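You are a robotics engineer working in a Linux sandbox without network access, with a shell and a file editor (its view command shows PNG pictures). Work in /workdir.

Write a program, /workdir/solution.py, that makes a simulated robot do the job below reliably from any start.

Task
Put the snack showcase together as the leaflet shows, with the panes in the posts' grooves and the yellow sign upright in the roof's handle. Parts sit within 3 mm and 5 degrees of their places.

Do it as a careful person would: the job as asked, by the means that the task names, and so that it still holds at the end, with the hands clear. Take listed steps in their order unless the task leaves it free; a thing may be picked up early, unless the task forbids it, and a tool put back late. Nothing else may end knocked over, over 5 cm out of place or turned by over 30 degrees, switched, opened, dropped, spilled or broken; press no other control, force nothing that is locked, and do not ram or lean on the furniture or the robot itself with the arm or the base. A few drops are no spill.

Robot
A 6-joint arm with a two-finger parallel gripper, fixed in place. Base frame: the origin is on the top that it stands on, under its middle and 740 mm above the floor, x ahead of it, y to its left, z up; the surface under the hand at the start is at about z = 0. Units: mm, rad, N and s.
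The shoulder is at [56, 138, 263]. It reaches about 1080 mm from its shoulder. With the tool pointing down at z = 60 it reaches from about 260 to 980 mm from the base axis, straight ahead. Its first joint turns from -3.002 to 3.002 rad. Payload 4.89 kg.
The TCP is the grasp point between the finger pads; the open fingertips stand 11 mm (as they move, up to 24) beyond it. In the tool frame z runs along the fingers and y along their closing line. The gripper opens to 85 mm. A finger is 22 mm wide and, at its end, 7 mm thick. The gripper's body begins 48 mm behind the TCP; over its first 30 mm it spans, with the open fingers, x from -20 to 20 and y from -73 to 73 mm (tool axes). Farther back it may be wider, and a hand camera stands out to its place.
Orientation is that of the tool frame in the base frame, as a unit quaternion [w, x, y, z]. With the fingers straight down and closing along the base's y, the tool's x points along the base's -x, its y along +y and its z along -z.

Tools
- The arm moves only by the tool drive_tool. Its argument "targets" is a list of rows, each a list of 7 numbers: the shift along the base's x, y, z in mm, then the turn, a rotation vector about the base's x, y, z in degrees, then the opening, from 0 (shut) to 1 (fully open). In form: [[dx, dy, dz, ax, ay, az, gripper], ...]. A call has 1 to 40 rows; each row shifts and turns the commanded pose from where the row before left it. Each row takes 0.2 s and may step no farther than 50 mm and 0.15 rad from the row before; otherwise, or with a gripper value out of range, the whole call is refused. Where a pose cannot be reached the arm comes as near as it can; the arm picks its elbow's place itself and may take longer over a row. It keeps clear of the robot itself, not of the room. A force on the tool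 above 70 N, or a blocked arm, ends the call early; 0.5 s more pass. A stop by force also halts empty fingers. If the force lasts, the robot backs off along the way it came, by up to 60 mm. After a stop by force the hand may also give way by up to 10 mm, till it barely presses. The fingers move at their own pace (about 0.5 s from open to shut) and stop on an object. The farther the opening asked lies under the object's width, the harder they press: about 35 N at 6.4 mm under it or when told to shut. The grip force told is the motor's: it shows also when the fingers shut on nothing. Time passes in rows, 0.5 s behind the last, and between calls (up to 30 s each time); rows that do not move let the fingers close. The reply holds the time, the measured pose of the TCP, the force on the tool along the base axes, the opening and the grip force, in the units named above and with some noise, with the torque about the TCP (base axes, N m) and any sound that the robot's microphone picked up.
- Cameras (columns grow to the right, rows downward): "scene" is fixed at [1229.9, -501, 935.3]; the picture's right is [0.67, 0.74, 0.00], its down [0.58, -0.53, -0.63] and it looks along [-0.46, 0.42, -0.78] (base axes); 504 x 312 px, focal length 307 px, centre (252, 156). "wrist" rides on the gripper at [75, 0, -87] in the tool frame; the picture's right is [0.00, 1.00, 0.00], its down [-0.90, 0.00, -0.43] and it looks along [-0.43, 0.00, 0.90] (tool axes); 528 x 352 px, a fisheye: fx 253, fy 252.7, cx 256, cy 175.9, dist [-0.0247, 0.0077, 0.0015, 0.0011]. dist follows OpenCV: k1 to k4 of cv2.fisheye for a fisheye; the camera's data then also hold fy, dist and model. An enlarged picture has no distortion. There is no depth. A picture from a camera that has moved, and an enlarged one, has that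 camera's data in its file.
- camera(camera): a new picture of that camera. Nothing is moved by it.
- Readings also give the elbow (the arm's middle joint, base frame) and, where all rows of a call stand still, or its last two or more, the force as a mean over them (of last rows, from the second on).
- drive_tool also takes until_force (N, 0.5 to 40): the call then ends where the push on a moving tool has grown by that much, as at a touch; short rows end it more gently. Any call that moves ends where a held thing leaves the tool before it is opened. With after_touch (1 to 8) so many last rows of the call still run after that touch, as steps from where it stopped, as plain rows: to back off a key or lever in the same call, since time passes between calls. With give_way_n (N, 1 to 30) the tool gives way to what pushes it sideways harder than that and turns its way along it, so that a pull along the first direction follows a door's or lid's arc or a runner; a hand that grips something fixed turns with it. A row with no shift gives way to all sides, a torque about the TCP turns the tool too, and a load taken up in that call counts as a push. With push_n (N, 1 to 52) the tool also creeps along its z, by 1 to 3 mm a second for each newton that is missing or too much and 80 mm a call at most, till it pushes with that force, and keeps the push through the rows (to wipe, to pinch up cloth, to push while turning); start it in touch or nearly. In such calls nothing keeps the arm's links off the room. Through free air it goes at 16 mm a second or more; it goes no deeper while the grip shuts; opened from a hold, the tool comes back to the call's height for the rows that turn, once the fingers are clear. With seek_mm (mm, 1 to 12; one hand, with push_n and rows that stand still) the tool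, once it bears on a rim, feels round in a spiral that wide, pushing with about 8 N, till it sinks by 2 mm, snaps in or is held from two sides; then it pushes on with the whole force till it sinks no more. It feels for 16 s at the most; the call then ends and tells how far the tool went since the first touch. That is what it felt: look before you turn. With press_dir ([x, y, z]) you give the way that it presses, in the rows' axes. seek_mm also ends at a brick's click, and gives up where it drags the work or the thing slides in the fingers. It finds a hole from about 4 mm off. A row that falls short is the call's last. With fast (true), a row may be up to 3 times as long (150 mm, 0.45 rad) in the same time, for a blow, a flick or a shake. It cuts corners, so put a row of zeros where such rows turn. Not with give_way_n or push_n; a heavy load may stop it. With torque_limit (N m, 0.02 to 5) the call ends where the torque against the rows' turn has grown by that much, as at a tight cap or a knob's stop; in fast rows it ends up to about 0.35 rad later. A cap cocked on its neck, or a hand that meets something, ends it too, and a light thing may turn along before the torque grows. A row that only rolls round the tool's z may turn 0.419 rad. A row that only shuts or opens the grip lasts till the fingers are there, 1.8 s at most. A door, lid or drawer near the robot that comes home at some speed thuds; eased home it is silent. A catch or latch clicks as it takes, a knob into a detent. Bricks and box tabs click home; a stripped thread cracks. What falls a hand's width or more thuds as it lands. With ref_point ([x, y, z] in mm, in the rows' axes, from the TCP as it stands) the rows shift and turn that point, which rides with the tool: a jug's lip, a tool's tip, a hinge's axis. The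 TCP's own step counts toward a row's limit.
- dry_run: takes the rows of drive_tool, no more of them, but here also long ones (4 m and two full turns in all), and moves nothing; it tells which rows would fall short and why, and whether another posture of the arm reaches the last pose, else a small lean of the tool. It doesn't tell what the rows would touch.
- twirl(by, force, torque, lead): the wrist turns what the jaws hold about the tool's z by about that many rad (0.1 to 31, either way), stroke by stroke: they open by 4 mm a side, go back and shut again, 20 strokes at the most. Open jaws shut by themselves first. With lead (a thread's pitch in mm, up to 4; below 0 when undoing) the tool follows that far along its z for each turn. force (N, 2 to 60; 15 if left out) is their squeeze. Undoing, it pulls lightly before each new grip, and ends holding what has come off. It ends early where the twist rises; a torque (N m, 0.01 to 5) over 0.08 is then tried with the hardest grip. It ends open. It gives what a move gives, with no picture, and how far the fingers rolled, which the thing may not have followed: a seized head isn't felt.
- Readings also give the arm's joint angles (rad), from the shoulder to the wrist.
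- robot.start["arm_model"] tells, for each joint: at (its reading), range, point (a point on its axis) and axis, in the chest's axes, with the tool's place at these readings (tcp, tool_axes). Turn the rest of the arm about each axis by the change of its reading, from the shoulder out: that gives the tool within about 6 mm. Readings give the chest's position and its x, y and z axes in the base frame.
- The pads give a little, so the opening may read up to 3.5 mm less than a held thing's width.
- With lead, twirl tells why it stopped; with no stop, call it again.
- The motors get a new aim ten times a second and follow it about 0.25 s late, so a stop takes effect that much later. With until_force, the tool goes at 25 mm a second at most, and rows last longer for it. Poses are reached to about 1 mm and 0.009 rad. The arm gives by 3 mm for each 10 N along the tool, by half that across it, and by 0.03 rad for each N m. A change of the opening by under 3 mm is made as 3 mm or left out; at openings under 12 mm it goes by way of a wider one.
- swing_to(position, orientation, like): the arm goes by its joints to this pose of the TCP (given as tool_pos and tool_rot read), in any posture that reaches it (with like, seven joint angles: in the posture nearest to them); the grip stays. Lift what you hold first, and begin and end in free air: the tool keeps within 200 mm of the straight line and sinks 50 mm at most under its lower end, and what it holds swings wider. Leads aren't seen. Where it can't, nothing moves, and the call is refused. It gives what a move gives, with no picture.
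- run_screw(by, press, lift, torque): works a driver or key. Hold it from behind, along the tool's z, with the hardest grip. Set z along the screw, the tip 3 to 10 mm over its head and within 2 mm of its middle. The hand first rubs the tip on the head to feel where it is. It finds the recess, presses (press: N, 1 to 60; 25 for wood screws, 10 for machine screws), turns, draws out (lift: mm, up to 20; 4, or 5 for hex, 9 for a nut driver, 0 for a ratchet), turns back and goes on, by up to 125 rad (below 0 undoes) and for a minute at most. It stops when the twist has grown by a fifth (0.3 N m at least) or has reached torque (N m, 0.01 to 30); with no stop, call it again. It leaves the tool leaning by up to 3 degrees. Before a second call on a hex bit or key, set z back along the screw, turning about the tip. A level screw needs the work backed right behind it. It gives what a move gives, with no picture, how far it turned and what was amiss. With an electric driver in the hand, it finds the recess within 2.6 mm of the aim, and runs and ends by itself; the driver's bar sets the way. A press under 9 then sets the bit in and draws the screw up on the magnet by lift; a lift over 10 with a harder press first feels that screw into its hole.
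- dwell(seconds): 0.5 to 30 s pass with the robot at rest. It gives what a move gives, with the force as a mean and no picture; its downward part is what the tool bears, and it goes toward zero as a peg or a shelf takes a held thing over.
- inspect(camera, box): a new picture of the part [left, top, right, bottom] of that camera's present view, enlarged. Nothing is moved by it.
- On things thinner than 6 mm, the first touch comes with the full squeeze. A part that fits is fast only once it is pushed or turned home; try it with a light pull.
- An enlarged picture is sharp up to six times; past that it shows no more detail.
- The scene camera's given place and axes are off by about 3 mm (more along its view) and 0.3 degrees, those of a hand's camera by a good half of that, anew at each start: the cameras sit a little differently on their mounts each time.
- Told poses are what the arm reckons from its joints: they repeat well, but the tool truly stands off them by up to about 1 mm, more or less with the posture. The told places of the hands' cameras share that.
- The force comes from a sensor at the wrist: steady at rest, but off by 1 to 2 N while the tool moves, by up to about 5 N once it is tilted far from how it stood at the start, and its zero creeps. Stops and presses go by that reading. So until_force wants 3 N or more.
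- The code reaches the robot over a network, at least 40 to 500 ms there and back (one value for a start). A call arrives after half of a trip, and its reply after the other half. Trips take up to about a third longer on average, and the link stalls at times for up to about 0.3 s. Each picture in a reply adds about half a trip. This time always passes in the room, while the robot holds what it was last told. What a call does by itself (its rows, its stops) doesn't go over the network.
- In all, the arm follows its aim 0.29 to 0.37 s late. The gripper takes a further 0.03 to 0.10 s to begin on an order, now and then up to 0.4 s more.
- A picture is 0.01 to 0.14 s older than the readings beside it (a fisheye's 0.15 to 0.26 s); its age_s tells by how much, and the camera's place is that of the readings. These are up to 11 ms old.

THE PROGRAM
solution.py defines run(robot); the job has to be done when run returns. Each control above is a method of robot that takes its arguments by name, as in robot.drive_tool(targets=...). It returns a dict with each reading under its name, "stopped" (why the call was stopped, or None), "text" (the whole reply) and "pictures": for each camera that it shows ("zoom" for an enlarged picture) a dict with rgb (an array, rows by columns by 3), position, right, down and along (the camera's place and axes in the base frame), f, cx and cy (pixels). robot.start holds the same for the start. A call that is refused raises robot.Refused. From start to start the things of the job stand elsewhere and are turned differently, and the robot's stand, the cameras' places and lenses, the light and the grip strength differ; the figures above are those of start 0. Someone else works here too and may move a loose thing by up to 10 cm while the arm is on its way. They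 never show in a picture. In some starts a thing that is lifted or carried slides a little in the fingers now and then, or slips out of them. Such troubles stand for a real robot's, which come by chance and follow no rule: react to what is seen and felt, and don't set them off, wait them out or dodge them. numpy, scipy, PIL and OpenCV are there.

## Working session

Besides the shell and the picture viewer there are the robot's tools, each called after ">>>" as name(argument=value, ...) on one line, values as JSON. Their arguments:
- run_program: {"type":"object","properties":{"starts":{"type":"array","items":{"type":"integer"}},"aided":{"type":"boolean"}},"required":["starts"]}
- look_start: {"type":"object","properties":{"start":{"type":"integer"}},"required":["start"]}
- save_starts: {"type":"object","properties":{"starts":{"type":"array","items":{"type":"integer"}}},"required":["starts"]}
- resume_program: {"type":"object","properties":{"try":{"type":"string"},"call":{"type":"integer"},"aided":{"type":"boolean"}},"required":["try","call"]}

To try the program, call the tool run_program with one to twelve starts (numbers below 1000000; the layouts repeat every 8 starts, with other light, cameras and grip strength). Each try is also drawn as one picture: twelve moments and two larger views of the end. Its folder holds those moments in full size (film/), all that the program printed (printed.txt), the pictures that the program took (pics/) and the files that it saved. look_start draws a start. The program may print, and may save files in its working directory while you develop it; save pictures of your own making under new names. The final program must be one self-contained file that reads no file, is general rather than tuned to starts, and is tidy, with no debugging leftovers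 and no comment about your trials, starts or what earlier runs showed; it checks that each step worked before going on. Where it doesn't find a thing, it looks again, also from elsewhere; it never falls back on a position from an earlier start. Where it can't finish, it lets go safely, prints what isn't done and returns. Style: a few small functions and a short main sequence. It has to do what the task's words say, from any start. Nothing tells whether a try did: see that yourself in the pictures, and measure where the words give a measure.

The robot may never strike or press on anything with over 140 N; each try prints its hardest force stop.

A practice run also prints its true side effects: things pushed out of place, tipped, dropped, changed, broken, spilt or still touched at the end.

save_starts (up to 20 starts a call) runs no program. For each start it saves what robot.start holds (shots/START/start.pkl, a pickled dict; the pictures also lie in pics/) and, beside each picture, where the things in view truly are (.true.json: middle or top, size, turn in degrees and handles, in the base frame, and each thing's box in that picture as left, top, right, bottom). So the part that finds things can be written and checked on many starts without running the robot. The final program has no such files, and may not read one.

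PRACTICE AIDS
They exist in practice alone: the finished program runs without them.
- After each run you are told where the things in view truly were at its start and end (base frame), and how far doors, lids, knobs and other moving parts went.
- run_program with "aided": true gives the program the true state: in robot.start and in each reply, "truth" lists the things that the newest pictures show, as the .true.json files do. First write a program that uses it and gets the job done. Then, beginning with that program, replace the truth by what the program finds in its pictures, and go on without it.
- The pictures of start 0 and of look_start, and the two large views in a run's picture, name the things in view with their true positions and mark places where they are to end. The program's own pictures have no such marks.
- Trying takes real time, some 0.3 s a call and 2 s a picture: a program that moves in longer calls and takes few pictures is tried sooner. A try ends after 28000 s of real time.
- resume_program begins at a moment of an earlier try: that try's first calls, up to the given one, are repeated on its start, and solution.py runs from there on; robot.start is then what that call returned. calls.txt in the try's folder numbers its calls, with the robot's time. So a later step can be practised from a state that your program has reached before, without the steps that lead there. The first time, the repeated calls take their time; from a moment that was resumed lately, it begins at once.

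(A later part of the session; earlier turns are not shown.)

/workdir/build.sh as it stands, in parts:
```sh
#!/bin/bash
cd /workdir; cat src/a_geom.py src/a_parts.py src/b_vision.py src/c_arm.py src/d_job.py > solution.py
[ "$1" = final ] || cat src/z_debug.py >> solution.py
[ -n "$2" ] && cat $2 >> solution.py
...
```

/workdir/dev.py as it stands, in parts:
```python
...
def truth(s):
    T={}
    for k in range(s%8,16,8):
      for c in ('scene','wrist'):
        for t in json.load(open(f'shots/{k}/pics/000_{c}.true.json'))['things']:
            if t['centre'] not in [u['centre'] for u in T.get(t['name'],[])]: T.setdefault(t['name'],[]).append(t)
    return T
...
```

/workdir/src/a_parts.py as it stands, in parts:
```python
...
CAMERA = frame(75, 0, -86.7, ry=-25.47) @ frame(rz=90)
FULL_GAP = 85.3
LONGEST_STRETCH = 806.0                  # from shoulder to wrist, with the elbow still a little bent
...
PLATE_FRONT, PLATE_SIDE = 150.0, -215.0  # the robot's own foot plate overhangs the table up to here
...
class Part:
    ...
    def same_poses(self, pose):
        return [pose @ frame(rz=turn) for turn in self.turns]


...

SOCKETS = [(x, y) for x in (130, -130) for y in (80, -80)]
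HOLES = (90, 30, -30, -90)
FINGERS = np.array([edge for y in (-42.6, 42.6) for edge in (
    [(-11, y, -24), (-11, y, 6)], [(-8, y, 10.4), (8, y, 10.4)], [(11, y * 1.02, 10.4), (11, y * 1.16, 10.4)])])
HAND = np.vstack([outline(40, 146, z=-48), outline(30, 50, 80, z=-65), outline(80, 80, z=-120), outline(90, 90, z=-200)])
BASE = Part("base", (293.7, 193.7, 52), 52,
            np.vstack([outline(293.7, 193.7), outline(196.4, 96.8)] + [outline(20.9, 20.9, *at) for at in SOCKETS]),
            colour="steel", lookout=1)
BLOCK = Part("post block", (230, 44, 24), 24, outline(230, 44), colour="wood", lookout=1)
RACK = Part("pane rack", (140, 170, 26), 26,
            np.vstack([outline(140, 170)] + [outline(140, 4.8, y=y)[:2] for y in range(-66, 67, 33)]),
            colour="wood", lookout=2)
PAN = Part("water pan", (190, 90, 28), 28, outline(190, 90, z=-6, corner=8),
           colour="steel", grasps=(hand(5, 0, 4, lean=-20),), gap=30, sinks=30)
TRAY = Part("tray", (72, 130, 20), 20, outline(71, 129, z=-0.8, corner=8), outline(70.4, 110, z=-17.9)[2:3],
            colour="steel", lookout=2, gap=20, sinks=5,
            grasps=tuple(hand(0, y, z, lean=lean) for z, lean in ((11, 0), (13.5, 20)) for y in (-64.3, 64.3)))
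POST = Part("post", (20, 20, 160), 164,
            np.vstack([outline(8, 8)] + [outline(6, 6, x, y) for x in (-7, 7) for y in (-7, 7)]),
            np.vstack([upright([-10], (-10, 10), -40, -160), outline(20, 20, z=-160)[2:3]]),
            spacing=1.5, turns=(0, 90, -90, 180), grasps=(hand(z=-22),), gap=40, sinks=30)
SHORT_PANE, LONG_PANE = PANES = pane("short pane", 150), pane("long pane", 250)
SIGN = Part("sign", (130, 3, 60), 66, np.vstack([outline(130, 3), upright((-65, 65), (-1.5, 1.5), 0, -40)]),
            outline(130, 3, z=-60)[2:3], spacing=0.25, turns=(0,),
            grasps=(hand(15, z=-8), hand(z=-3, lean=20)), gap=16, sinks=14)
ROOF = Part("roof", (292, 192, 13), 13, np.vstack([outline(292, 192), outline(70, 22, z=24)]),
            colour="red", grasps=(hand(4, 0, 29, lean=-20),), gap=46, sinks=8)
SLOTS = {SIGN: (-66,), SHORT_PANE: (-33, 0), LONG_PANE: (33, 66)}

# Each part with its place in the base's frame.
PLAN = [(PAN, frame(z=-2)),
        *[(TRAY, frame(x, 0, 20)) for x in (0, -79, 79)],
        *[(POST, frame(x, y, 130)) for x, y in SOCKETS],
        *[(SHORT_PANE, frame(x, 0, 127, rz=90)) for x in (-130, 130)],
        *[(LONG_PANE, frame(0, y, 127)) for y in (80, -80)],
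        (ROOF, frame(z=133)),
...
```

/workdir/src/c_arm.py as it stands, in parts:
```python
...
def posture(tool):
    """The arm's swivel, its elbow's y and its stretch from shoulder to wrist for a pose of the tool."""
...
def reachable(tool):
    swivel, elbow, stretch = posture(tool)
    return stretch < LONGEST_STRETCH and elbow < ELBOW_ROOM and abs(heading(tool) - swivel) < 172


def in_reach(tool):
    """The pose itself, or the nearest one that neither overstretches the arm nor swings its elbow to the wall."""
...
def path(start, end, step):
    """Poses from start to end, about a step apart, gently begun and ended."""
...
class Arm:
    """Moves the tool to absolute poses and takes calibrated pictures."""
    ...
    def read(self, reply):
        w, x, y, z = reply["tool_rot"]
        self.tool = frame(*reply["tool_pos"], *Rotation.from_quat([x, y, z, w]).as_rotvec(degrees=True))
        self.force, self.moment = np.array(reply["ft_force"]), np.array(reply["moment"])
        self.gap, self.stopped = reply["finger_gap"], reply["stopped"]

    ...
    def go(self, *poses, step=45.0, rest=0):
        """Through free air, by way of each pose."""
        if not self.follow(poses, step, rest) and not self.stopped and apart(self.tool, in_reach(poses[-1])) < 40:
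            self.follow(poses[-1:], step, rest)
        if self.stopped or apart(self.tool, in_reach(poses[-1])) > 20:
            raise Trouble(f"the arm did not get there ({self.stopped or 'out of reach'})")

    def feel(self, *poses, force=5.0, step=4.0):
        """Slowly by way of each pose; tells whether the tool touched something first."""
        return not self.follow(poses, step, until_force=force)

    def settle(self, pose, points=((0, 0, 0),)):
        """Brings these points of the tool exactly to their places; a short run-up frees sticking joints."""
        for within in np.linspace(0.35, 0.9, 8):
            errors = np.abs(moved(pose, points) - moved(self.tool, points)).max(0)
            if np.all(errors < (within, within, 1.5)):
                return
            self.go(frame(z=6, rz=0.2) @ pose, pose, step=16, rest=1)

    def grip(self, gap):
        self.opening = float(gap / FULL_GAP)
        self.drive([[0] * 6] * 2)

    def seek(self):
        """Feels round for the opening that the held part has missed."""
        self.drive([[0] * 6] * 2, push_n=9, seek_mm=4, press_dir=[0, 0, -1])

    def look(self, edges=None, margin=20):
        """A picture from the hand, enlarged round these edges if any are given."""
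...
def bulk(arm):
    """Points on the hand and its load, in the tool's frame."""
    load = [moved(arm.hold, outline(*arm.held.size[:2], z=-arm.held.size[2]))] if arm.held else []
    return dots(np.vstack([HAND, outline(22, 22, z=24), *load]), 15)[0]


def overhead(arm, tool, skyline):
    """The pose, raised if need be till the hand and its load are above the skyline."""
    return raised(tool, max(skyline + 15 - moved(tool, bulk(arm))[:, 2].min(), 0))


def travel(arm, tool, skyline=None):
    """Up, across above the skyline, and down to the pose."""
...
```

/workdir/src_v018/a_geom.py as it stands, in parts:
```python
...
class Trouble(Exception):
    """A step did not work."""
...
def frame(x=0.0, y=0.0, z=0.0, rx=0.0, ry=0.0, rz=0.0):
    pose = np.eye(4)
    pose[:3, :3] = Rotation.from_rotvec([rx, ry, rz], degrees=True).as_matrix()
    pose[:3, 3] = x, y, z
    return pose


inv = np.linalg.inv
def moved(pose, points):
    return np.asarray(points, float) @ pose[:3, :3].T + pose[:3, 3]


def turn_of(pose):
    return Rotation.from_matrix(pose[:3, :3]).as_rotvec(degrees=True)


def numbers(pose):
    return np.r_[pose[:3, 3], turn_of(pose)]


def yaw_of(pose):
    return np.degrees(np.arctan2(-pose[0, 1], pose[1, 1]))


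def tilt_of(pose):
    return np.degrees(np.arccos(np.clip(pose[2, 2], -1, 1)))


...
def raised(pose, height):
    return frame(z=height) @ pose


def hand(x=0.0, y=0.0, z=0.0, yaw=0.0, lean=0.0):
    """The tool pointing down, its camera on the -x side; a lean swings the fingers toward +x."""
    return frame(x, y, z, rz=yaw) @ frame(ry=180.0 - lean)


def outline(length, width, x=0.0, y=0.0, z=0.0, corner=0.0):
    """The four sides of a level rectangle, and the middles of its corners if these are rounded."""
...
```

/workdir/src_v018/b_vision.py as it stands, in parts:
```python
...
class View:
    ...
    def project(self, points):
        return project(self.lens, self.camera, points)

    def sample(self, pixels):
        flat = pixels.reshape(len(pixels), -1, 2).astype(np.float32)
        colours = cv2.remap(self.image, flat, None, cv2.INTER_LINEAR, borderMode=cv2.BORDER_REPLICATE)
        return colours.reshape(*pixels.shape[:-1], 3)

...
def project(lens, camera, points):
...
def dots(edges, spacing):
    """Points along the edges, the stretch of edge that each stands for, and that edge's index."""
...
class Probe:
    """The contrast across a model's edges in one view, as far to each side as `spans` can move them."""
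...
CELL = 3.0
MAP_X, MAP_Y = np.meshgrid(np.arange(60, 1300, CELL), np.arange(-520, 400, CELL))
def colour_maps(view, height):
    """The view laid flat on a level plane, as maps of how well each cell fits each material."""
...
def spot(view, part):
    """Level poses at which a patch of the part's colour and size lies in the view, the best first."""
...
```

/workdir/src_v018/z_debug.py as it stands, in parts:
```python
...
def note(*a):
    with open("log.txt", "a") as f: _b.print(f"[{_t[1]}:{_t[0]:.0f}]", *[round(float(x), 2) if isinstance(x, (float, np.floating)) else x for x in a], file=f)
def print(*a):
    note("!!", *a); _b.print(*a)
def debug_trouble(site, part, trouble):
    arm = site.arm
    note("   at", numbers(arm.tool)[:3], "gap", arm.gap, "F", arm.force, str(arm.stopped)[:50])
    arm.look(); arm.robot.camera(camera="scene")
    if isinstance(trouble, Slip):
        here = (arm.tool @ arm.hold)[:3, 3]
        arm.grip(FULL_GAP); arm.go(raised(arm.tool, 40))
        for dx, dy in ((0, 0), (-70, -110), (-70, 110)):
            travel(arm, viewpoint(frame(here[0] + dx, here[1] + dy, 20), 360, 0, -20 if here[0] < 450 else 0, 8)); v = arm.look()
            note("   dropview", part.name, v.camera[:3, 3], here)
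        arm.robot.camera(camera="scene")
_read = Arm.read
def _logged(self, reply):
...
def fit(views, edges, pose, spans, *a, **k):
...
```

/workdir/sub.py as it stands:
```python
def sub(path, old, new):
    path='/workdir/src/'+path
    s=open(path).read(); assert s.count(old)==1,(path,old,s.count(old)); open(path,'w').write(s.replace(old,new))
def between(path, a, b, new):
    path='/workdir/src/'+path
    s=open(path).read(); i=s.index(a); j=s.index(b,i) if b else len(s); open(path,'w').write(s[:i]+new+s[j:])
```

```bash
cd /workdir && cat > src/d_find.py <<'EOF'
# ---------------------------------------------------------------- finding things

LOOKOUTS = [in_reach(hand(x, y, z, lean=lean)) for y in (-100, -260, 40)
            for x, z, lean in ((400, 430, -15), (640, 430, 0), (860, 400, 10))]


@dataclass
class Site:
    """What is known of the work place."""
    arm: Arm
    base: np.ndarray = None
    origin: np.ndarray = None                    # where the latest part was taken from
    seen: dict = field(default_factory=dict)     # where things were last measured
    built: list = field(default_factory=list)    # the parts that are in, with their places
    tried: dict = field(default_factory=dict)    # how many of its holder's spots were looked at for a part


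def box_of(part, pose):
    return pose, part.corners.min(0) - 1, part.corners.max(0) + 1


def covers(site):
    """Boxes round the parts that can hide the base."""
    arm = site.arm
    boxes = [box_of(part, site.base @ place) for part, place in site.built if part in (TRAY, POST)]
    return boxes + ([box_of(arm.held, arm.tool @ arm.hold)] if arm.held else [])


def face(arm, pose, distance, yaw, lean=0.0, slant=14.0):
    """Brings the camera to where it sees the pose's origin clear of the fingers."""
    tool = hand(yaw=yaw, lean=lean)
    ray = (tool @ frame(ry=-slant))[:3, 2]
    tool = frame(*(pose[:3, 3] - distance * ray - moved(tool, CAMERA[:3, 3]))) @ tool
    travel(arm, overhead(arm, tool, arm.skyline))


def levelled(pose, height):
    return frame(*pose[:2, 3], height, rz=yaw_of(pose))


def measure(arm, edges, pose, spans, slack=(0, 0, 1.5, 0.3, 0.3, 0), **options):
    view = arm.look(moved(pose, edges), margin=12 + spans[0])
    return fit([view], edges, pose, spans, np.array(slack), **options)


def look_over(site, part, pose):
    """Measures a thing from above, leaning out from the robot's foot where it lies close to that."""
    lean, slant = (-20, 22) if pose[0, 3] < 430 else (0, 14)
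    aside = 110 if part is BLOCK else 240 if site.arm.held is ROOF else 0    # to see past the posts or the roof
    face(site.arm, pose @ frame(y=-aside), 150 + 0.65 * max(part.size[:2]), yaw_of(pose), lean, slant)
    return measure(site.arm, part.edges, pose, (20, 20, 0, 0, 0, 7), boxes=covers(site) if part is BASE else ())


def candidates(view, part):
    """Rough poses of the part in a view: the clear ones from near to far, then the doubtful ones."""
    found = []
    for score, pose in spot(view, part):
        if part is RACK:
            pose = max((pose @ frame(rz=turn) for turn in (0, 90, -90, 180)), key=lambda p: sign_colour(view, p))
        try:
            score += fit([view], part.edges[:4], pose, (16, 16, 0, 0, 0, 6))[1]
        except Trouble:
            continue
        if score > 1.2:
            found.append((np.hypot(*pose[:2, 3]) if score > 1.45 else 1e4 / score, pose))
    return [pose for _, pose in sorted(found, key=lambda pair: pair[0])]


def sign_colour(view, rack):
    """How yellow it is where the sign would stand in this rack."""
    points = moved(rack, [(x, y, 30) for x in range(-50, 51, 10) for y in range(-90, -40, 2)])
    red, green, blue = np.log(view.sample(view.project(points))).T
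    return np.percentile(green - blue, 90)


def sightings(site, part):
    """Rough poses of a thing: where it was last seen, then from one lookout after another."""
    if part in site.seen:
        yield site.seen[part]
    for tool in [LOOKOUTS[part.lookout]] + LOOKOUTS:
        travel(site.arm, tool)
        yield from candidates(site.arm.look(), part)[:3]


def find(site, part):
    """The measured pose of a thing that stands on the table."""
    for rough in sightings(site, part):
        try:
            pose, support = look_over(site, part, rough)
        except Trouble:
            continue
        if support > (0.55 if part is RACK else 0.7):
            site.seen[part] = levelled(pose, part.rests)
            return site.seen[part]
    raise Trouble(f"no {part.name} is to be seen")


def see_post(site, guess):
    travel(site.arm, frame(*guess[:3, 3], rz=(yaw_of(guess) + 45) % 90 - 45) @ hand(z=45))
    guess = frame(*guess[:3, 3], rz=yaw_of(site.arm.tool))
    pose, support = measure(site.arm, POST.close_edges, guess, (14, 10, 0, 0, 0, 3), (0, 0, 1, 1, 1, 0),
                            spacing=POST.spacing, boxes=[box_of(BASE, site.base)])
    return levelled(pose, guess[2, 3]), support


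def see_sheet(site, part, guess):
    """A pane or the sign may lean a little in its slot. A pane's ends are too faint to be measured."""
    height = part.size[2]
    face(site.arm, guess @ frame(y=-70), 180, yaw_of(guess), 10)
    pose, support = measure(site.arm, part.edges, guess, (20 * (part is SIGN), 5, 0, 0, 0, 0), (0, 0, 1, 2, 0.3, 0.3))
    along, across, _ = (inv(guess) @ pose)[:3, 3]
    return guess @ frame(along, 0, -height, rx=-np.degrees(across / height)) @ frame(z=height), support


def survey(site, part, guess, spans=(5, 5, 4, 2, 4, 2)):
    """Measures a part's whole pose from two sides."""
    arm, views, yaw = site.arm, [], (yaw_of(guess) + 90) % 180 - 90
    for side in (-1, 1):
        aim = frame(*guess[:3, 3], rz=yaw) @ frame(35 * side, 70 * side)
        face(arm, aim, 130 + 0.65 * max(part.size[:2]), yaw, -20 * (guess[0, 3] < 430), 8)
        views.append(arm.look(moved(guess, part.edges), margin=12 + spans[0]))
    return fit(views, part.edges, guess, spans, 1.0)


def see(site, part, guess):
    """The measured pose of a part that stands about as guessed, or None if it is not there."""
    if part is POST:
        pose, support = see_post(site, guess)
    else:
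        pose, support = (see_sheet if part in SHEETS else survey)(site, part, guess)
    note("see", part.name, numbers(inv(guess) @ pose), support)
    return pose if support > 0.68 else None


def locate(site, part):
    """The pose of the next part of this kind, on the table or in its holder."""
    if part not in HOLDERS:
        return find(site, part)
    holder, spots = HOLDERS[part]
    holder = find(site, holder)
    for _ in spots:
        site.tried[part] = site.tried.get(part, -1) + 1
        pose = see(site, part, holder @ spots[site.tried[part] % len(spots)])
        if pose is not None:
            return pose
    raise Trouble(f"no {part.name} is to be seen")


def track_base(site):
    """Makes sure, from above the next place, that the showcase has not been moved."""
    part, place = site.built[-1] if site.arm.held is SIGN else (BASE, frame())
    pose, support = fit([site.arm.look()], part.edges, site.base @ place, (6, 6, 0, 0, 0, 2),
                        np.array((0, 0, 1, 0, 0, 0)), boxes=covers(site) if part is BASE else ())
    pose = levelled(pose @ inv(place), BASE.rests)
    note("base", numbers(inv(site.base) @ pose), support)
    if support < 0.55 and part is BASE:
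        site.base = find(site, BASE)
        raise Trouble("the base has been moved")
    if support > 0.75 and np.abs(moved(pose, BASE.corners) - moved(site.base, BASE.corners)).max() > 2.2:
        site.base = site.seen[BASE] = pose


def calibrate_wrist(arm, base):
    """Finds how the camera sits on its mount, from the fingers and from the base seen from three sides."""
    sights = []
    for yaw in (90, 0, -90):
        face(arm, base, 360 if yaw == 0 else 300, yaw_of(base) + yaw)
        view = arm.look(moved(base, BASE.edges))
        pose, support = fit([view], BASE.edges, base, (9, 9, 7, 0, 0, 2))
        if support < 0.7:
            raise Trouble("the base is no longer where it was")
        sights.append((view, BASE.edges, pose))
    face(arm, base, 290, yaw_of(base) - 90, slant=30)
    view = arm.look(moved(arm.tool, FINGERS * (1, 0.95, 1) + (12, 0, 0)))
    view.hidden = []
    sights.append((view, FINGERS, fit([view], FINGERS, view.tool, (4, 4, 7, 0, 0, 0), 0.5, spacing=1.5)[0]))
    probes = [Probe(view, edges, pose, np.zeros(6), spacing=5 if edges is BASE.edges else 0.8)
              for view, edges, pose in sights]
    peaks = [probe.peaks(1.5) for probe in probes]

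    def misfit(x):
        parts = [x[:3] / 4, x[3:6] / 0.4, x[9:11] / 0.1, [x[8] / 0.2]]
        for probe, (offsets, found) in zip(probes, peaks):
            probe.view.camera = probe.view.tool @ CAMERA @ frame(*x[:6])
            pose = probe.view.tool if probe is probes[-1] else base @ frame(*x[6:])
            parts.append((probe.offsets(pose) - offsets)[found] * (0.5 if probe is probes[-1] else 1))
        return np.concatenate(parts)

    best = least_squares(misfit, np.zeros(12), loss="soft_l1", f_scale=0.3).x
    arm.mount = frame(*best[:6])
    return levelled(base @ frame(*best[6:]), BASE.rests)


EOF
cat > src/e_hunt.py <<'EOF'
# ---------------------------------------------------------------- hunting for a part that has fallen

def hunt(site, part):
    return locate(site, part)


EOF
cat > src/f_job.py <<'EOF'
# ---------------------------------------------------------------- picking up

def obstacles(site):
    """Boxes round the tall things on the table."""
    done = [part for part, _ in site.built]
    boxes = [box_of(part, site.base @ place) for part, place in [(BASE, frame()), *site.built]]
    boxes.append((site.seen[BLOCK], (-125, -28, -24), (125, 28, 140 * (done.count(POST) < 4))))
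    boxes.append((site.seen[RACK], (-75, -88, -26), (75, 88, 40)))
    boxes.append((site.seen[RACK], (-135, -45, -26), (135, 80, 107 * (done.count(LONG_PANE) < 2))))
    return boxes


def clearance(site, points):
    """The least distance of the points from the table and the things on it."""
    gaps = [points[:, 2].min()]
    for pose, low, high in obstacles(site):
        local = moved(inv(pose), points)
        gaps.append(np.linalg.norm(local - local.clip(low, high), axis=1).min())
    return min(gaps)


def merit(site, tool):
    """How good a pose is for the hand: within reach, clear of things, upright and facing ahead."""
    if not (reachable(tool) and reachable(tool @ frame(z=-32))):
        return -np.inf
    room = clearance(site, moved(tool, dots(HAND, 15)[0]))
    return min(room, 40) - 60 * (room < 5) - 0.4 * (180 - tilt_of(tool)) - 0.05 * abs(yaw_of(tool) - 5)


def best_grasp(site, part, pose):
    """The merit of the best way to take a part, the part's pose as counted for it, and the grasp."""
    options = [(merit(site, same @ grasp), same, grasp) for same in part.same_poses(pose) for grasp in part.grasps]
    return max(options, key=lambda option: option[0])


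def clear_way(site, tray):
    """The shift over bare table that brings a tray within reach."""
    travel(site.arm, LOOKOUTS[2])
    clutter = colour_maps(site.arm.look(), 10)["thing"]
    cells = moved(inv(tray), np.stack([MAP_X, MAP_Y, 0 * MAP_X], -1))
    clutter[np.all(np.abs(cells[..., :2]) < (50, 80), -1)] = 0
    rim = moved(tray, dots(outline(90, 160), 10)[0]) - (MAP_X[0, 0], MAP_Y[0, 0], 0)

    def cost(shift):
        columns, rows, _ = ((rim + np.linspace(0, 1, 8)[:, None, None] * shift) / CELL).T
        return map_coordinates(clutter, [rows, columns], order=0, cval=1).sum() + 0.05 * np.linalg.norm(shift)

    shifts = [np.array((x, y, 0)) for x in range(-240, -30, 15) for y in range(-90, 91, 15)]
    for shift in sorted(shifts, key=cost):
        if best_grasp(site, TRAY, frame(*(shift + (40, 0, 0))) @ tray)[0] > 15:
            return shift
    raise Trouble("a tray is out of reach")


def pull_nearer(site, tray):
    """Hooks the shut fingers into a far tray and slides it over the table."""
    arm, shift = site.arm, clear_way(site, tray)
    outward = np.degrees(np.arctan2(tray[1, 3], tray[0, 3]))
    facing = np.clip(np.degrees(np.arctan2(-shift[1], -shift[0])), outward + 12, outward + 30)
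    pull = shift / np.linalg.norm(shift)
    hooks = [(inset, frame(*(tray[:3, 3] + inset * pull - (0, 0, 13))) @ hand(yaw=facing - 180, lean=lean)
              @ frame(11, 0, -24)) for lean, inset in ((-40, 10), (-40, 18), (-46, 18))]
    inset, hook = min(hooks, key=lambda pair: max(posture(raised(pair[1], 25))[2], LONGEST_STRETCH))
    arm.grip(0)
    travel(arm, raised(hook, 30))
    if not arm.feel(hook):
        arm.feel(frame(*(shift + (24 - inset) * pull)) @ hook, force=8, step=5)
    arm.go(frame(*(-8 * pull)) @ arm.tool, frame(*(-8 * pull + (0, 0, 50))) @ arm.tool, step=15)
    arm.grip(FULL_GAP)
    site.seen.pop(TRAY, None)


def take(site, part, pose):
    """Grips the part, or draws a tray nearer that lies too far out for that."""
    arm = site.arm
    worth, pose, grasp = best_grasp(site, part, pose)
    note("grasp", part.name, worth, numbers(pose), numbers(grasp))
    if worth < -15 and part is TRAY:
        return pull_nearer(site, pose)
    if worth < -15:
        raise Trouble("the hand cannot get at it")
    tool = pose @ grasp
    above = tool @ frame(z=min(grasp[2, 3], 0) - 30)
    arm.grip(part.gap)
    travel(arm, raised(above, 4))
    if part not in SHEETS and measure(arm, part.close_edges, pose, (2, 2, 0, 0, 0, 1), spacing=part.spacing)[1] < 0.5:
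        raise Trouble("it is no longer where it was")
    arm.settle(above)
    if arm.feel(tool, force=8, step=5):
        raise Trouble("the fingers met something")
    arm.grip(0)
    note("grab", part.name, arm.gap, arm.force)
    if arm.gap < 1:
        raise Trouble("the fingers shut on nothing")
    miss = inv(arm.tool) @ tool
    arm.held, arm.hold = part, frame(miss[0, 3], 0, miss[2, 3], ry=turn_of(miss)[1]) @ inv(grasp)
    site.origin = pose
    site.seen.pop(part, None)


def lift(arm):
    """Lifts the held part, first drawing it out from under the robot's foot plate if it lies there."""
    way = [raised(arm.tool, 30)]
    x, y, _ = moved(arm.tool @ arm.hold, arm.held.corners).T
    ahead, aside = PLATE_FRONT + 15 - x.min(), PLATE_SIDE - 15 - y.max()
    if ahead > 0 > aside:
        # The roof is too long to rise between the plate and the posts.
        free = (frame(y=aside) if arm.held is ROOF else frame(ahead)) @ raised(arm.tool, 20)
        way = [raised(arm.tool, 20), free, raised(free, 90)]
    arm.go(*way, step=16)


# ---------------------------------------------------------------- putting in

def carry(site, tool):
    """Carries the load to the pose, low if nothing tall stands by the way."""
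    arm = site.arm
    start, end = (overhead(arm, pose, TRAY_TOPS) for pose in (arm.tool, tool))
    swept = np.vstack([moved(pose, bulk(arm)) for pose in (start, *path(start, end, 30))])
    note("carry", clearance(site, swept))
    travel(arm, tool, TRAY_TOPS if clearance(site, swept) > 12 else None)


def check_hold(arm):
    """Measures anew how the part sits in the fingers, in case it has slid."""
    part = arm.held
    edges = moved(arm.hold, part.close_edges)
    view = arm.look(moved(arm.tool, edges), 30)
    for slide, spans in ((0, (2, 0, 0, 0, 1, 0)), (9, (6, 0, 12, 0, 2, 0)), (16, (12, 0, 22, 0, 10, 0))):
        pose, support = fit([view], edges, arm.tool @ frame(z=slide), spans, np.array((0, 0.3, 0.3, 0.7, 0, 0.5)),
                            spacing=part.spacing)
        note("hold", part.name, numbers(inv(arm.tool) @ pose), support)
        if support > 0.8:
            arm.hold = inv(arm.tool) @ pose @ arm.hold
            return


def height_over(arm, target):
    return (arm.tool @ arm.hold)[2, 3] - target[2, 3]


def thread_pane(arm, target, misses):
    """Leads the pane's far corner sideways into its groove, then rocks the near corner down into the other."""
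    half = arm.held.size[0] / 2
    corner = frame(half, 0, -127)

    def tool(out, depth, rock):
        return target @ frame(half + out, 0, 3 - depth, ry=np.degrees(rock / half / 2)) @ inv(arm.hold @ corner)

    out = 2.5 + 3 * misses
    arm.settle(tool(-12, -12, 38), moved(arm.hold, arm.held.corners[4:]))
    if arm.feel(tool(-12, 8, 38), tool(-8, 8, 34)) or arm.feel(tool(out - 2.5, 8, 34), force=4, step=1):
        out = (inv(target) @ arm.tool @ arm.hold @ corner)[0, 3] - half - 1
        note("side touch", out, arm.force)
    if arm.feel(tool(out, 8, 14), tool(out, 12, 0), tool(out - 2.5, 35, 0)):
        note("rock touch", numbers(inv(target) @ arm.tool @ arm.hold))
        raise Trouble("it has missed a groove")


def lower(site, place, misses):
    """Brings the held part down into its place, and makes sure that it stands on the seat."""
    arm, part = site.arm, site.arm.held
    place = max(part.same_poses(place), key=lambda same: merit(site, site.base @ same @ inv(arm.hold)))
    if part is ROOF and misses % 3 == 2:
        site.base = find(site, BASE)
    carry(site, raised(site.base @ place @ inv(arm.hold), part.sinks + 32))
    if part is not ROOF:
        track_base(site)
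    target = site.base @ place
    if part in PANES:
        thread_pane(arm, target, misses)
    else:
        check_hold(arm)
        arm.settle(raised(target @ inv(arm.hold), part.sinks + 8), moved(arm.hold, part.corners[4:]))
    allowed = min(part.sinks - 2, 30) + (misses > 1) * {TRAY: 9, SHORT_PANE: 50, LONG_PANE: 50}.get(part, 0)
    touched = arm.feel(raised(arm.tool, -7 - height_over(arm, target)))
    note("lower", part.name, touched, numbers(inv(target) @ arm.tool @ arm.hold), arm.force, arm.moment)
    if misses and height_over(arm, target) > allowed and part not in (TRAY, *PANES):
        arm.seek()
        touched = arm.feel(raised(arm.tool, -7 - height_over(arm, target)))
        note("seek", part.name, touched, numbers(inv(target) @ arm.tool @ arm.hold), arm.force, arm.moment)
    if not touched or height_over(arm, target) > allowed:
        raise Trouble("it does not go home")


def let_go(arm, part):
    """Opens the fingers just enough, and draws them off."""
    arm.held = None
    arm.grip(part.gap)
    arm.go(arm.tool @ frame(z=-55), step=15)
    arm.grip(FULL_GAP if part is not POST else part.gap)


def is_home(part, pose, target):
    middle = frame(z=-part.size[2] / 2)
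    errors = [np.abs(numbers(inv(same @ middle) @ pose @ middle)) for same in part.same_poses(target)]
    return any(np.all(error < (2.5, 2.5, 4.5, 4.5, 4.5, 3.5)) for error in errors)


def whereabouts(site, part, target):
    """Where a part is that has left the fingers: at its place, back in its holder or elsewhere."""
    for guess in [target] + [site.origin] * (part in HOLDERS):
        pose = see(site, part, guess)
        if pose is not None:
            return pose
    return hunt(site, part)


def install(site, part, place):
    """Gets one part into its place, and tells whether it is seen there."""
    arm, misses, site.origin = site.arm, 0, None
    for _ in range(12):
        try:
            if not arm.held:
                target, misses = site.base @ place, 0
                pose = locate(site, part) if site.origin is None else whereabouts(site, part, target)
                if is_home(part, pose, target):
                    return True
                take(site, part, pose)
                if not arm.held:
                    continue
                lift(arm)
            lower(site, place, misses)
            let_go(arm, part)
            arm.skyline = max(arm.skyline, place[2, 3] + BASE.rests + 27 * (part is ROOF))
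        except Trouble as trouble:
            print(f"{part.name}: {trouble}")
            debug_trouble(site, part, trouble)
            misses += 1
            back_off(site, part, place)
    return False


def back_off(site, part, place):
    arm = site.arm
    try:
        if arm.held:
            arm.go(raised(arm.tool, max(part.sinks + 32 - height_over(arm, site.base @ place), 0)), step=12)
        else:
            let_go(arm, part)
    except Trouble as trouble:
        print(f"{part.name}: {trouble}")


def put_back(site):
    """Sets the held part down where it was taken from."""
    arm, part = site.arm, site.arm.held
    tool = site.origin @ inv(arm.hold)
    if part is ROOF:    # its own spot lies under the robot's foot plate
        tool = raised(site.base, 133) @ inv(arm.hold)
    travel(arm, raised(tool, 50))
    arm.feel(raised(tool, -7))
    let_go(arm, part)


def get_bearings(site):
    """Calibrates the camera and finds the base and the two holders."""
    site.arm.go(raised(site.arm.tool, 60))
    for attempt in range(3):
        try:
            site.base = site.seen[BASE] = calibrate_wrist(site.arm, find(site, BASE))
            break
        except Trouble:
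            if attempt == 2:
                raise
    note("mount", numbers(site.arm.mount))
    note("base", numbers(site.base))
    find(site, BLOCK)
    find(site, RACK)


def run(robot):
    site = Site(Arm(robot))
    try:
        get_bearings(site)
        for part, place in debug_plan(site):
            if not install(site, part, place):
                break
            site.built.append((part, place))
        if site.arm.held:
            put_back(site)
        travel(site.arm, LOOKOUTS[1])
    except Trouble as trouble:
        print(f"stopped: {trouble}")
    missing = [part.name for part, _ in PLAN[len(site.built):]]
    print("not done: " + ", ".join(missing) if missing else "the showcase is together")
EOF
rm src/d_job.py
python3 - <<'EOF'
import sys; sys.path.insert(0,'/workdir')
from sub import *
sub('a_parts.py','''SLOTS = {SIGN: (-66,), SHORT_PANE: (-33, 0), LONG_PANE: (33, 66)}
''','''SHEETS = (*PANES, SIGN)
HOLDERS = {POST: (BLOCK, [frame(x, 0, 140) for x in (90, 30, -30, -90)]),
           SHORT_PANE: (RACK, [frame(0, y, 107) for y in (-33, 0)]),
           LONG_PANE: (RACK, [frame(0, y, 107) for y in (33, 66)]),
           SIGN: (RACK, [frame(0, -66, 40)])}
TRAY_TOPS = 72.0
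''')
sub('a_parts.py','HOLES = (90, 30, -30, -90)\n','')
between('z_debug.py','def debug_trouble','_read = Arm.read','''def debug_plan(site): return PLAN
def debug_trouble(site, part, trouble):
    arm = site.arm
    note("   at", numbers(arm.tool)[:3], "gap", arm.gap, "F", arm.force, str(arm.stopped)[:90])
    arm.look(); arm.robot.camera(camera="scene")
''')
EOF
sed -i "s/'d_job'/'d_find','e_hunt','f_job'/" dev.py; cat build.sh; sed -i 's#src/d_job.py#src/d_find.py src/e_hunt.py src/f_job.py#; s#d_job.py#d_find.py e_hunt.py f_job.py#' build.sh; cat build.sh
```

```text
#!/bin/bash
cd /workdir; cat src/a_geom.py src/a_parts.py src/b_vision.py src/c_arm.py src/d_job.py > solution.py
[ "$1" = final ] || cat src/z_debug.py >> solution.py
[ -n "$2" ] && cat $2 >> solution.py
python3 -m py_compile solution.py
#!/bin/bash
cd /workdir; cat src/a_geom.py src/a_parts.py src/b_vision.py src/c_arm.py src/d_find.py src/e_hunt.py src/f_job.py > solution.py
[ "$1" = final ] || cat src/z_debug.py >> solution.py
[ -n "$2" ] && cat $2 >> solution.py
python3 -m py_compile solution.py
```

```bash
cd /workdir && ./build.sh dev && cat > tmp/off.py <<'EOF'
exec(open('dev.py').read())
class A: pass
def nyaw(t): return (t['yaw']+90)%180-90
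for s in range(8):
    T=truth(s); P=lambda t,z:frame(*t['centre'][:2],z,rz=nyaw(t))
    arm=A(); arm.held=None; arm.skyline=182
    site=Site(arm); site.base=P(T['showcase base'][0],52); site.seen[BLOCK]=P(T['post block'][0],24)
    sg=T['snack sign'][0]; site.seen[RACK]=P(sg,26)@frame(y=66)
    trays=sorted([P(t,20) for t in T['snack tray']],key=lambda p:p[0,3]); out=[]
    n={}
    for part,place in PLAN:
        k=n[part]=n.get(part,-1)+1
        if part in HOLDERS: pose=site.seen[HOLDERS[part][0]]@HOLDERS[part][1][k]
        elif part is TRAY: pose=trays[min(k,len(trays)-1)]
        else: pose=P(T['water pan' if part is PAN else 'showcase roof'][0],part.rests)
        w,same,g=best_grasp(site,part,pose)
        gi=[i for i,x in enumerate(part.grasps) if x is g][0]
        txt=f'{part.name[:5]} {w:.0f} g{gi} y{yaw_of(same@g):.0f}'
        if w>-15:
            arm.held,arm.hold,arm.tool=part,inv(g),raised(same@g,30)
            pl=max(part.same_poses(place),key=lambda q:merit(site,site.base@q@g))
            tool=raised(site.base@pl@g,part.sinks+32)
            a,b=(overhead(arm,p,72) for p in (arm.tool,tool))
            c=clearance(site,np.vstack([moved(p,bulk(arm)) for p in (a,*path(a,b,30))]))
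            txt+=f' >{merit(site,site.base@pl@g):.0f} y{yaw_of(tool):.0f}'+(' LOW' if c>12 else '')
            arm.held=None
        out.append(txt); site.built.append((part,place))
    print(s,' | '.join(out))
EOF
python3 tmp/off.py
```

```text
0 water 24 g0 y1 >31 y-2 | tray 40 g0 y-0 >40 y-2 LOW | tray 40 g0 y3 >40 y-2 LOW | tray -inf g0 y-12 | post 26 g0 y-1 >40 y-2 | post 21 g0 y-91 >40 y-2 | post 26 g0 y-1 >40 y-2 | post 26 g0 y-1 >40 y-2 | short 16 g0 y-26 >16 y88 | short 16 g0 y-26 >16 y88 | long  16 g0 y-26 >15 y-2 | long  16 g0 y-26 >15 y-2 | roof 31 g0 y-6 >32 y-2 | sign 38 g0 y-26 >40 y-2
1 water 32 g0 y15 >31 y2 | tray 40 g0 y6 >40 y2 LOW | tray 40 g0 y-5 >40 y2 LOW | tray -inf g0 y19 | post 26 g0 y1 >40 y2 | post 26 g0 y1 >40 y2 | post 26 g0 y1 >40 y2 | post 21 g0 y-89 >40 y2 | short 17 g0 y-3 >16 y92 | short 17 g0 y-3 >16 y92 | long  17 g0 y-3 >16 y2 | long  17 g0 y-3 >16 y2 | roof 32 g0 y2 >32 y2 | sign 40 g0 y-3 >40 y2
2 water 32 g0 y1 >31 y9 LOW | tray 40 g0 y-0 >40 y9 LOW | tray 32 g2 y1 >32 y9 LOW | tray 32 g2 y1 >32 y9 LOW | post 26 g0 y-4 >40 y9 | post 26 g0 y-4 >40 y9 | post 26 g0 y-4 >40 y9 | post 26 g0 y-4 >40 y9 | short 16 g0 y-9 >16 y-81 | short 16 g0 y-9 >16 y-81 | long  16 g0 y-9 >16 y9 | long  16 g0 y-9 >16 y9 | roof 32 g0 y2 >32 y9 | sign 39 g0 y-9 >40 y9
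3 water 32 g0 y6 >31 y-0 LOW | tray 40 g0 y1 >40 y-0 LOW | tray 40 g0 y-4 >40 y-0 LOW | tray -0 g3 y-8 >23 y180 LOW | post 26 g0 y1 >40 y-0 | post 21 g0 y-89 >40 y-0 | post 26 g0 y1 >40 y-0 | post 26 g0 y1 >40 y-0 | short 15 g0 y-31 >16 y90 | short 15 g0 y-31 >16 y90 | long  15 g0 y-31 >16 y-0 | long  15 g0 y-31 >16 y-0 | roof 32 g0 y-0 >32 y-0 | sign 38 g0 y-31 >40 y-0
4 water 31 g0 y-6 >31 y-9 LOW | tray 40 g0 y-5 >39 y-9 LOW | tray 40 g1 y1 >32 y171 LOW | tray -inf g0 y22 | post 26 g0 y-3 >39 y-9 | post 26 g0 y-3 >39 y-9 | post 26 g0 y-3 >39 y-9 | post 26 g0 y-3 >39 y-9 | short 16 g0 y-19 >16 y81 | short 16 g0 y-19 >16 y81 | long  16 g0 y-19 >15 y-9 | long  16 g0 y-19 >15 y-9 | roof 32 g0 y6 >31 y-9 | sign 39 g0 y-19 >39 y-9
5 water 32 g0 y-0 >31 y4 | tray 39 g0 y-9 >40 y4 LOW | tray 40 g0 y1 >40 y4 LOW | tray -inf g0 y-1 | post 25 g0 y-12 >40 y4 | post 25 g0 y-12 >40 y4 | post 25 g0 y-12 >40 y4 | post 25 g0 y-12 >40 y4 | short 17 g0 y14 >16 y94 | short 17 g0 y14 >16 y94 | long  17 g0 y14 >16 y4 | long  17 g0 y14 >16 y4 | roof 32 g0 y4 >32 y4 | sign 40 g0 y14 >40 y4
6 water 18 g0 y19 >31 y4 | tray 40 g0 y6 >40 y4 LOW | tray 39 g1 y-6 >31 y-176 LOW | tray -inf g0 y-13 | post 26 g0 y7 >40 y4 | post 26 g0 y7 >40 y4 | post 26 g0 y7 >40 y4 | post 22 g0 y-83 >40 y4 | short 16 g0 y-25 >16 y94 | short 16 g0 y-25 >16 y94 | long  16 g0 y-25 >16 y4 | long  16 g0 y-25 >16 y4 | roof 32 g0 y-0 >32 y4 | sign 32 g0 y-25 >40 y4
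7 water 31 g0 y-21 >31 y-9 LOW | tray 40 g0 y-2 >39 y-9 LOW | tray 40 g0 y6 >39 y-9 LOW | tray -inf g0 y12 | post 26 g0 y8 >39 y-9 | post 26 g0 y8 >39 y-9 | post 26 g0 y8 >39 y-9 | post 24 g0 y8 >39 y-9 | short 16 g0 y35 >16 y81 | short 16 g0 y35 >16 y81 | long  16 g0 y35 >15 y-9 | long  16 g0 y35 >15 y-9 | roof 32 g0 y1 >31 y-9 | sign 38 g0 y35 >39 y-9
```

```bash
cd /workdir && python3 - <<'EOF'
import sys; sys.path.insert(0,'/workdir')
from sub import *
between('f_job.py','def merit','def clear_way','''def merit(site, tool):
    """How good a pose is for the hand: within reach, clear of things, upright and facing ahead."""
    room = clearance(site, moved(tool, dots(HAND, 15)[0]))
    if room < 12 or not (reachable(tool) and reachable(tool @ frame(z=-32))):
        return -np.inf
    return min(room, 40) - 0.4 * (180 - tilt_of(tool)) - 0.2 * abs(yaw_of(tool) - 15)


def best_grasp(site, part, pose):
    """The part's pose as counted for the best way to take it, and that grasp; None if there is no way."""
    options = [(merit(site, same @ grasp) - 9 * rank, same, grasp)
               for same in part.same_poses(pose) for rank, grasp in enumerate(part.grasps)]
    worth, same, grasp = max(options, key=lambda option: option[0])
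    return (same, grasp) if np.isfinite(worth) else None


''')
sub('f_job.py','''        if best_grasp(site, TRAY, frame(*(shift + (40, 0, 0))) @ tray)[0] > 15:
''','''        if merit(site, frame(*(shift + (40, 0, 0))) @ tray @ TRAY.grasps[1]) > 0:
''')
between('f_job.py','    worth, pose, grasp = best_grasp','    tool = pose @ grasp','''    choice = best_grasp(site, part, pose)
    if choice is None and part is TRAY:
        return pull_nearer(site, pose)
    if choice is None:
        raise Trouble("the hand cannot get at it")
    pose, grasp = choice
    note("grasp", part.name, numbers(pose), numbers(grasp))
''')
sub('a_parts.py','for z, lean in ((11, 0), (13.5, 20)) for y in (-64.3, 64.3)))','for y in (-64.3, 64.3) for z, lean in ((11, 0), (13.5, 20))))')
sub('a_parts.py','SOCKETS = [(x, y) for x in (130, -130) for y in (80, -80)]','SOCKETS = [(x, y) for y in (-80, 80) for x in (130, -130)]')
s=open('tmp/off.py').read()
s=s.replace("w,same,g=best_grasp(site,part,pose)","c=best_grasp(site,part,pose)\n        if c is None: out.append('PULL'); site.built.append((part,place)); continue\n        same,g=c; w=merit(site,same@g)").replace("if w>-15:","if 1:").replace("    print(s,' | '.join(out))","    print(s,' | '.join(o for i,o in enumerate(out) if i in (0,2,3,4,7,8,13)))")
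open('tmp/off.py','w').write(s)
EOF
python3 tmp/off.py; ./build.sh dev
```

```text
0 water 21 g0 y1 >28 y-2 | tray 38 g0 y3 >37 y-2 LOW | PULL | post 23 g0 y-1 >37 y-2 | post 23 g0 y-1 >37 y-2 | short 9 g0 y-26 >5 y88 | sign 32 g0 y-26 >37 y-2
1 water 32 g0 y15 >29 y2 | tray 36 g0 y-5 >37 y2 LOW | PULL | post 23 g0 y1 >37 y2 | post 23 g0 y1 >37 y2 | short 14 g0 y-3 >5 y92 | sign 36 g0 y-3 >37 y2
2 water 29 g0 y1 >30 y9 LOW | tray 29 g1 y1 >31 y9 LOW | tray 29 g1 y1 >31 y9 LOW | post 22 g0 y-4 >39 y9 | post 22 g0 y-4 >39 y9 | short 12 g0 y-9 >3 y99 | sign 35 g0 y-9 >39 y9
3 water 30 g0 y6 >28 y-0 LOW | tray 36 g0 y-4 >37 y-0 LOW | PULL | post 23 g0 y1 >37 y-0 | post 23 g0 y1 >37 y-0 | short 8 g0 y-31 >5 y90 | sign 31 g0 y-31 >37 y-0
4 water 28 g0 y-6 >26 y-9 LOW | tray 29 g1 y1 >27 y-9 LOW | PULL | post 22 g0 y-3 >35 y-9 | post 22 g0 y-3 >35 y-9 | short 10 g0 y-19 >7 y81 | sign 33 g0 y-19 >35 y-9
5 water 29 g0 y-0 >29 y4 | tray 37 g0 y1 >38 y4 LOW | PULL | post 21 g0 y-12 >38 y4 | post 21 g0 y-12 >38 y4 | short 17 g0 y14 >4 y94 | sign 40 g0 y14 >38 y4
6 water 18 g0 y19 >29 y4 | tray 28 g1 y-6 >30 y4 LOW | PULL | post 24 g0 y7 >38 y4 | post 24 g0 y7 >38 y4 | short 9 g0 y-25 >4 y94 | sign 26 g0 y-25 >38 y4
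7 water 25 g0 y-21 >26 y-9 LOW | tray 38 g0 y6 >35 y-9 LOW | PULL | post 25 g0 y8 >35 y-9 | post 25 g0 y8 >35 y-9 | short 13 g0 y35 >7 y81 | sign 36 g0 y35 >35 y-9
```

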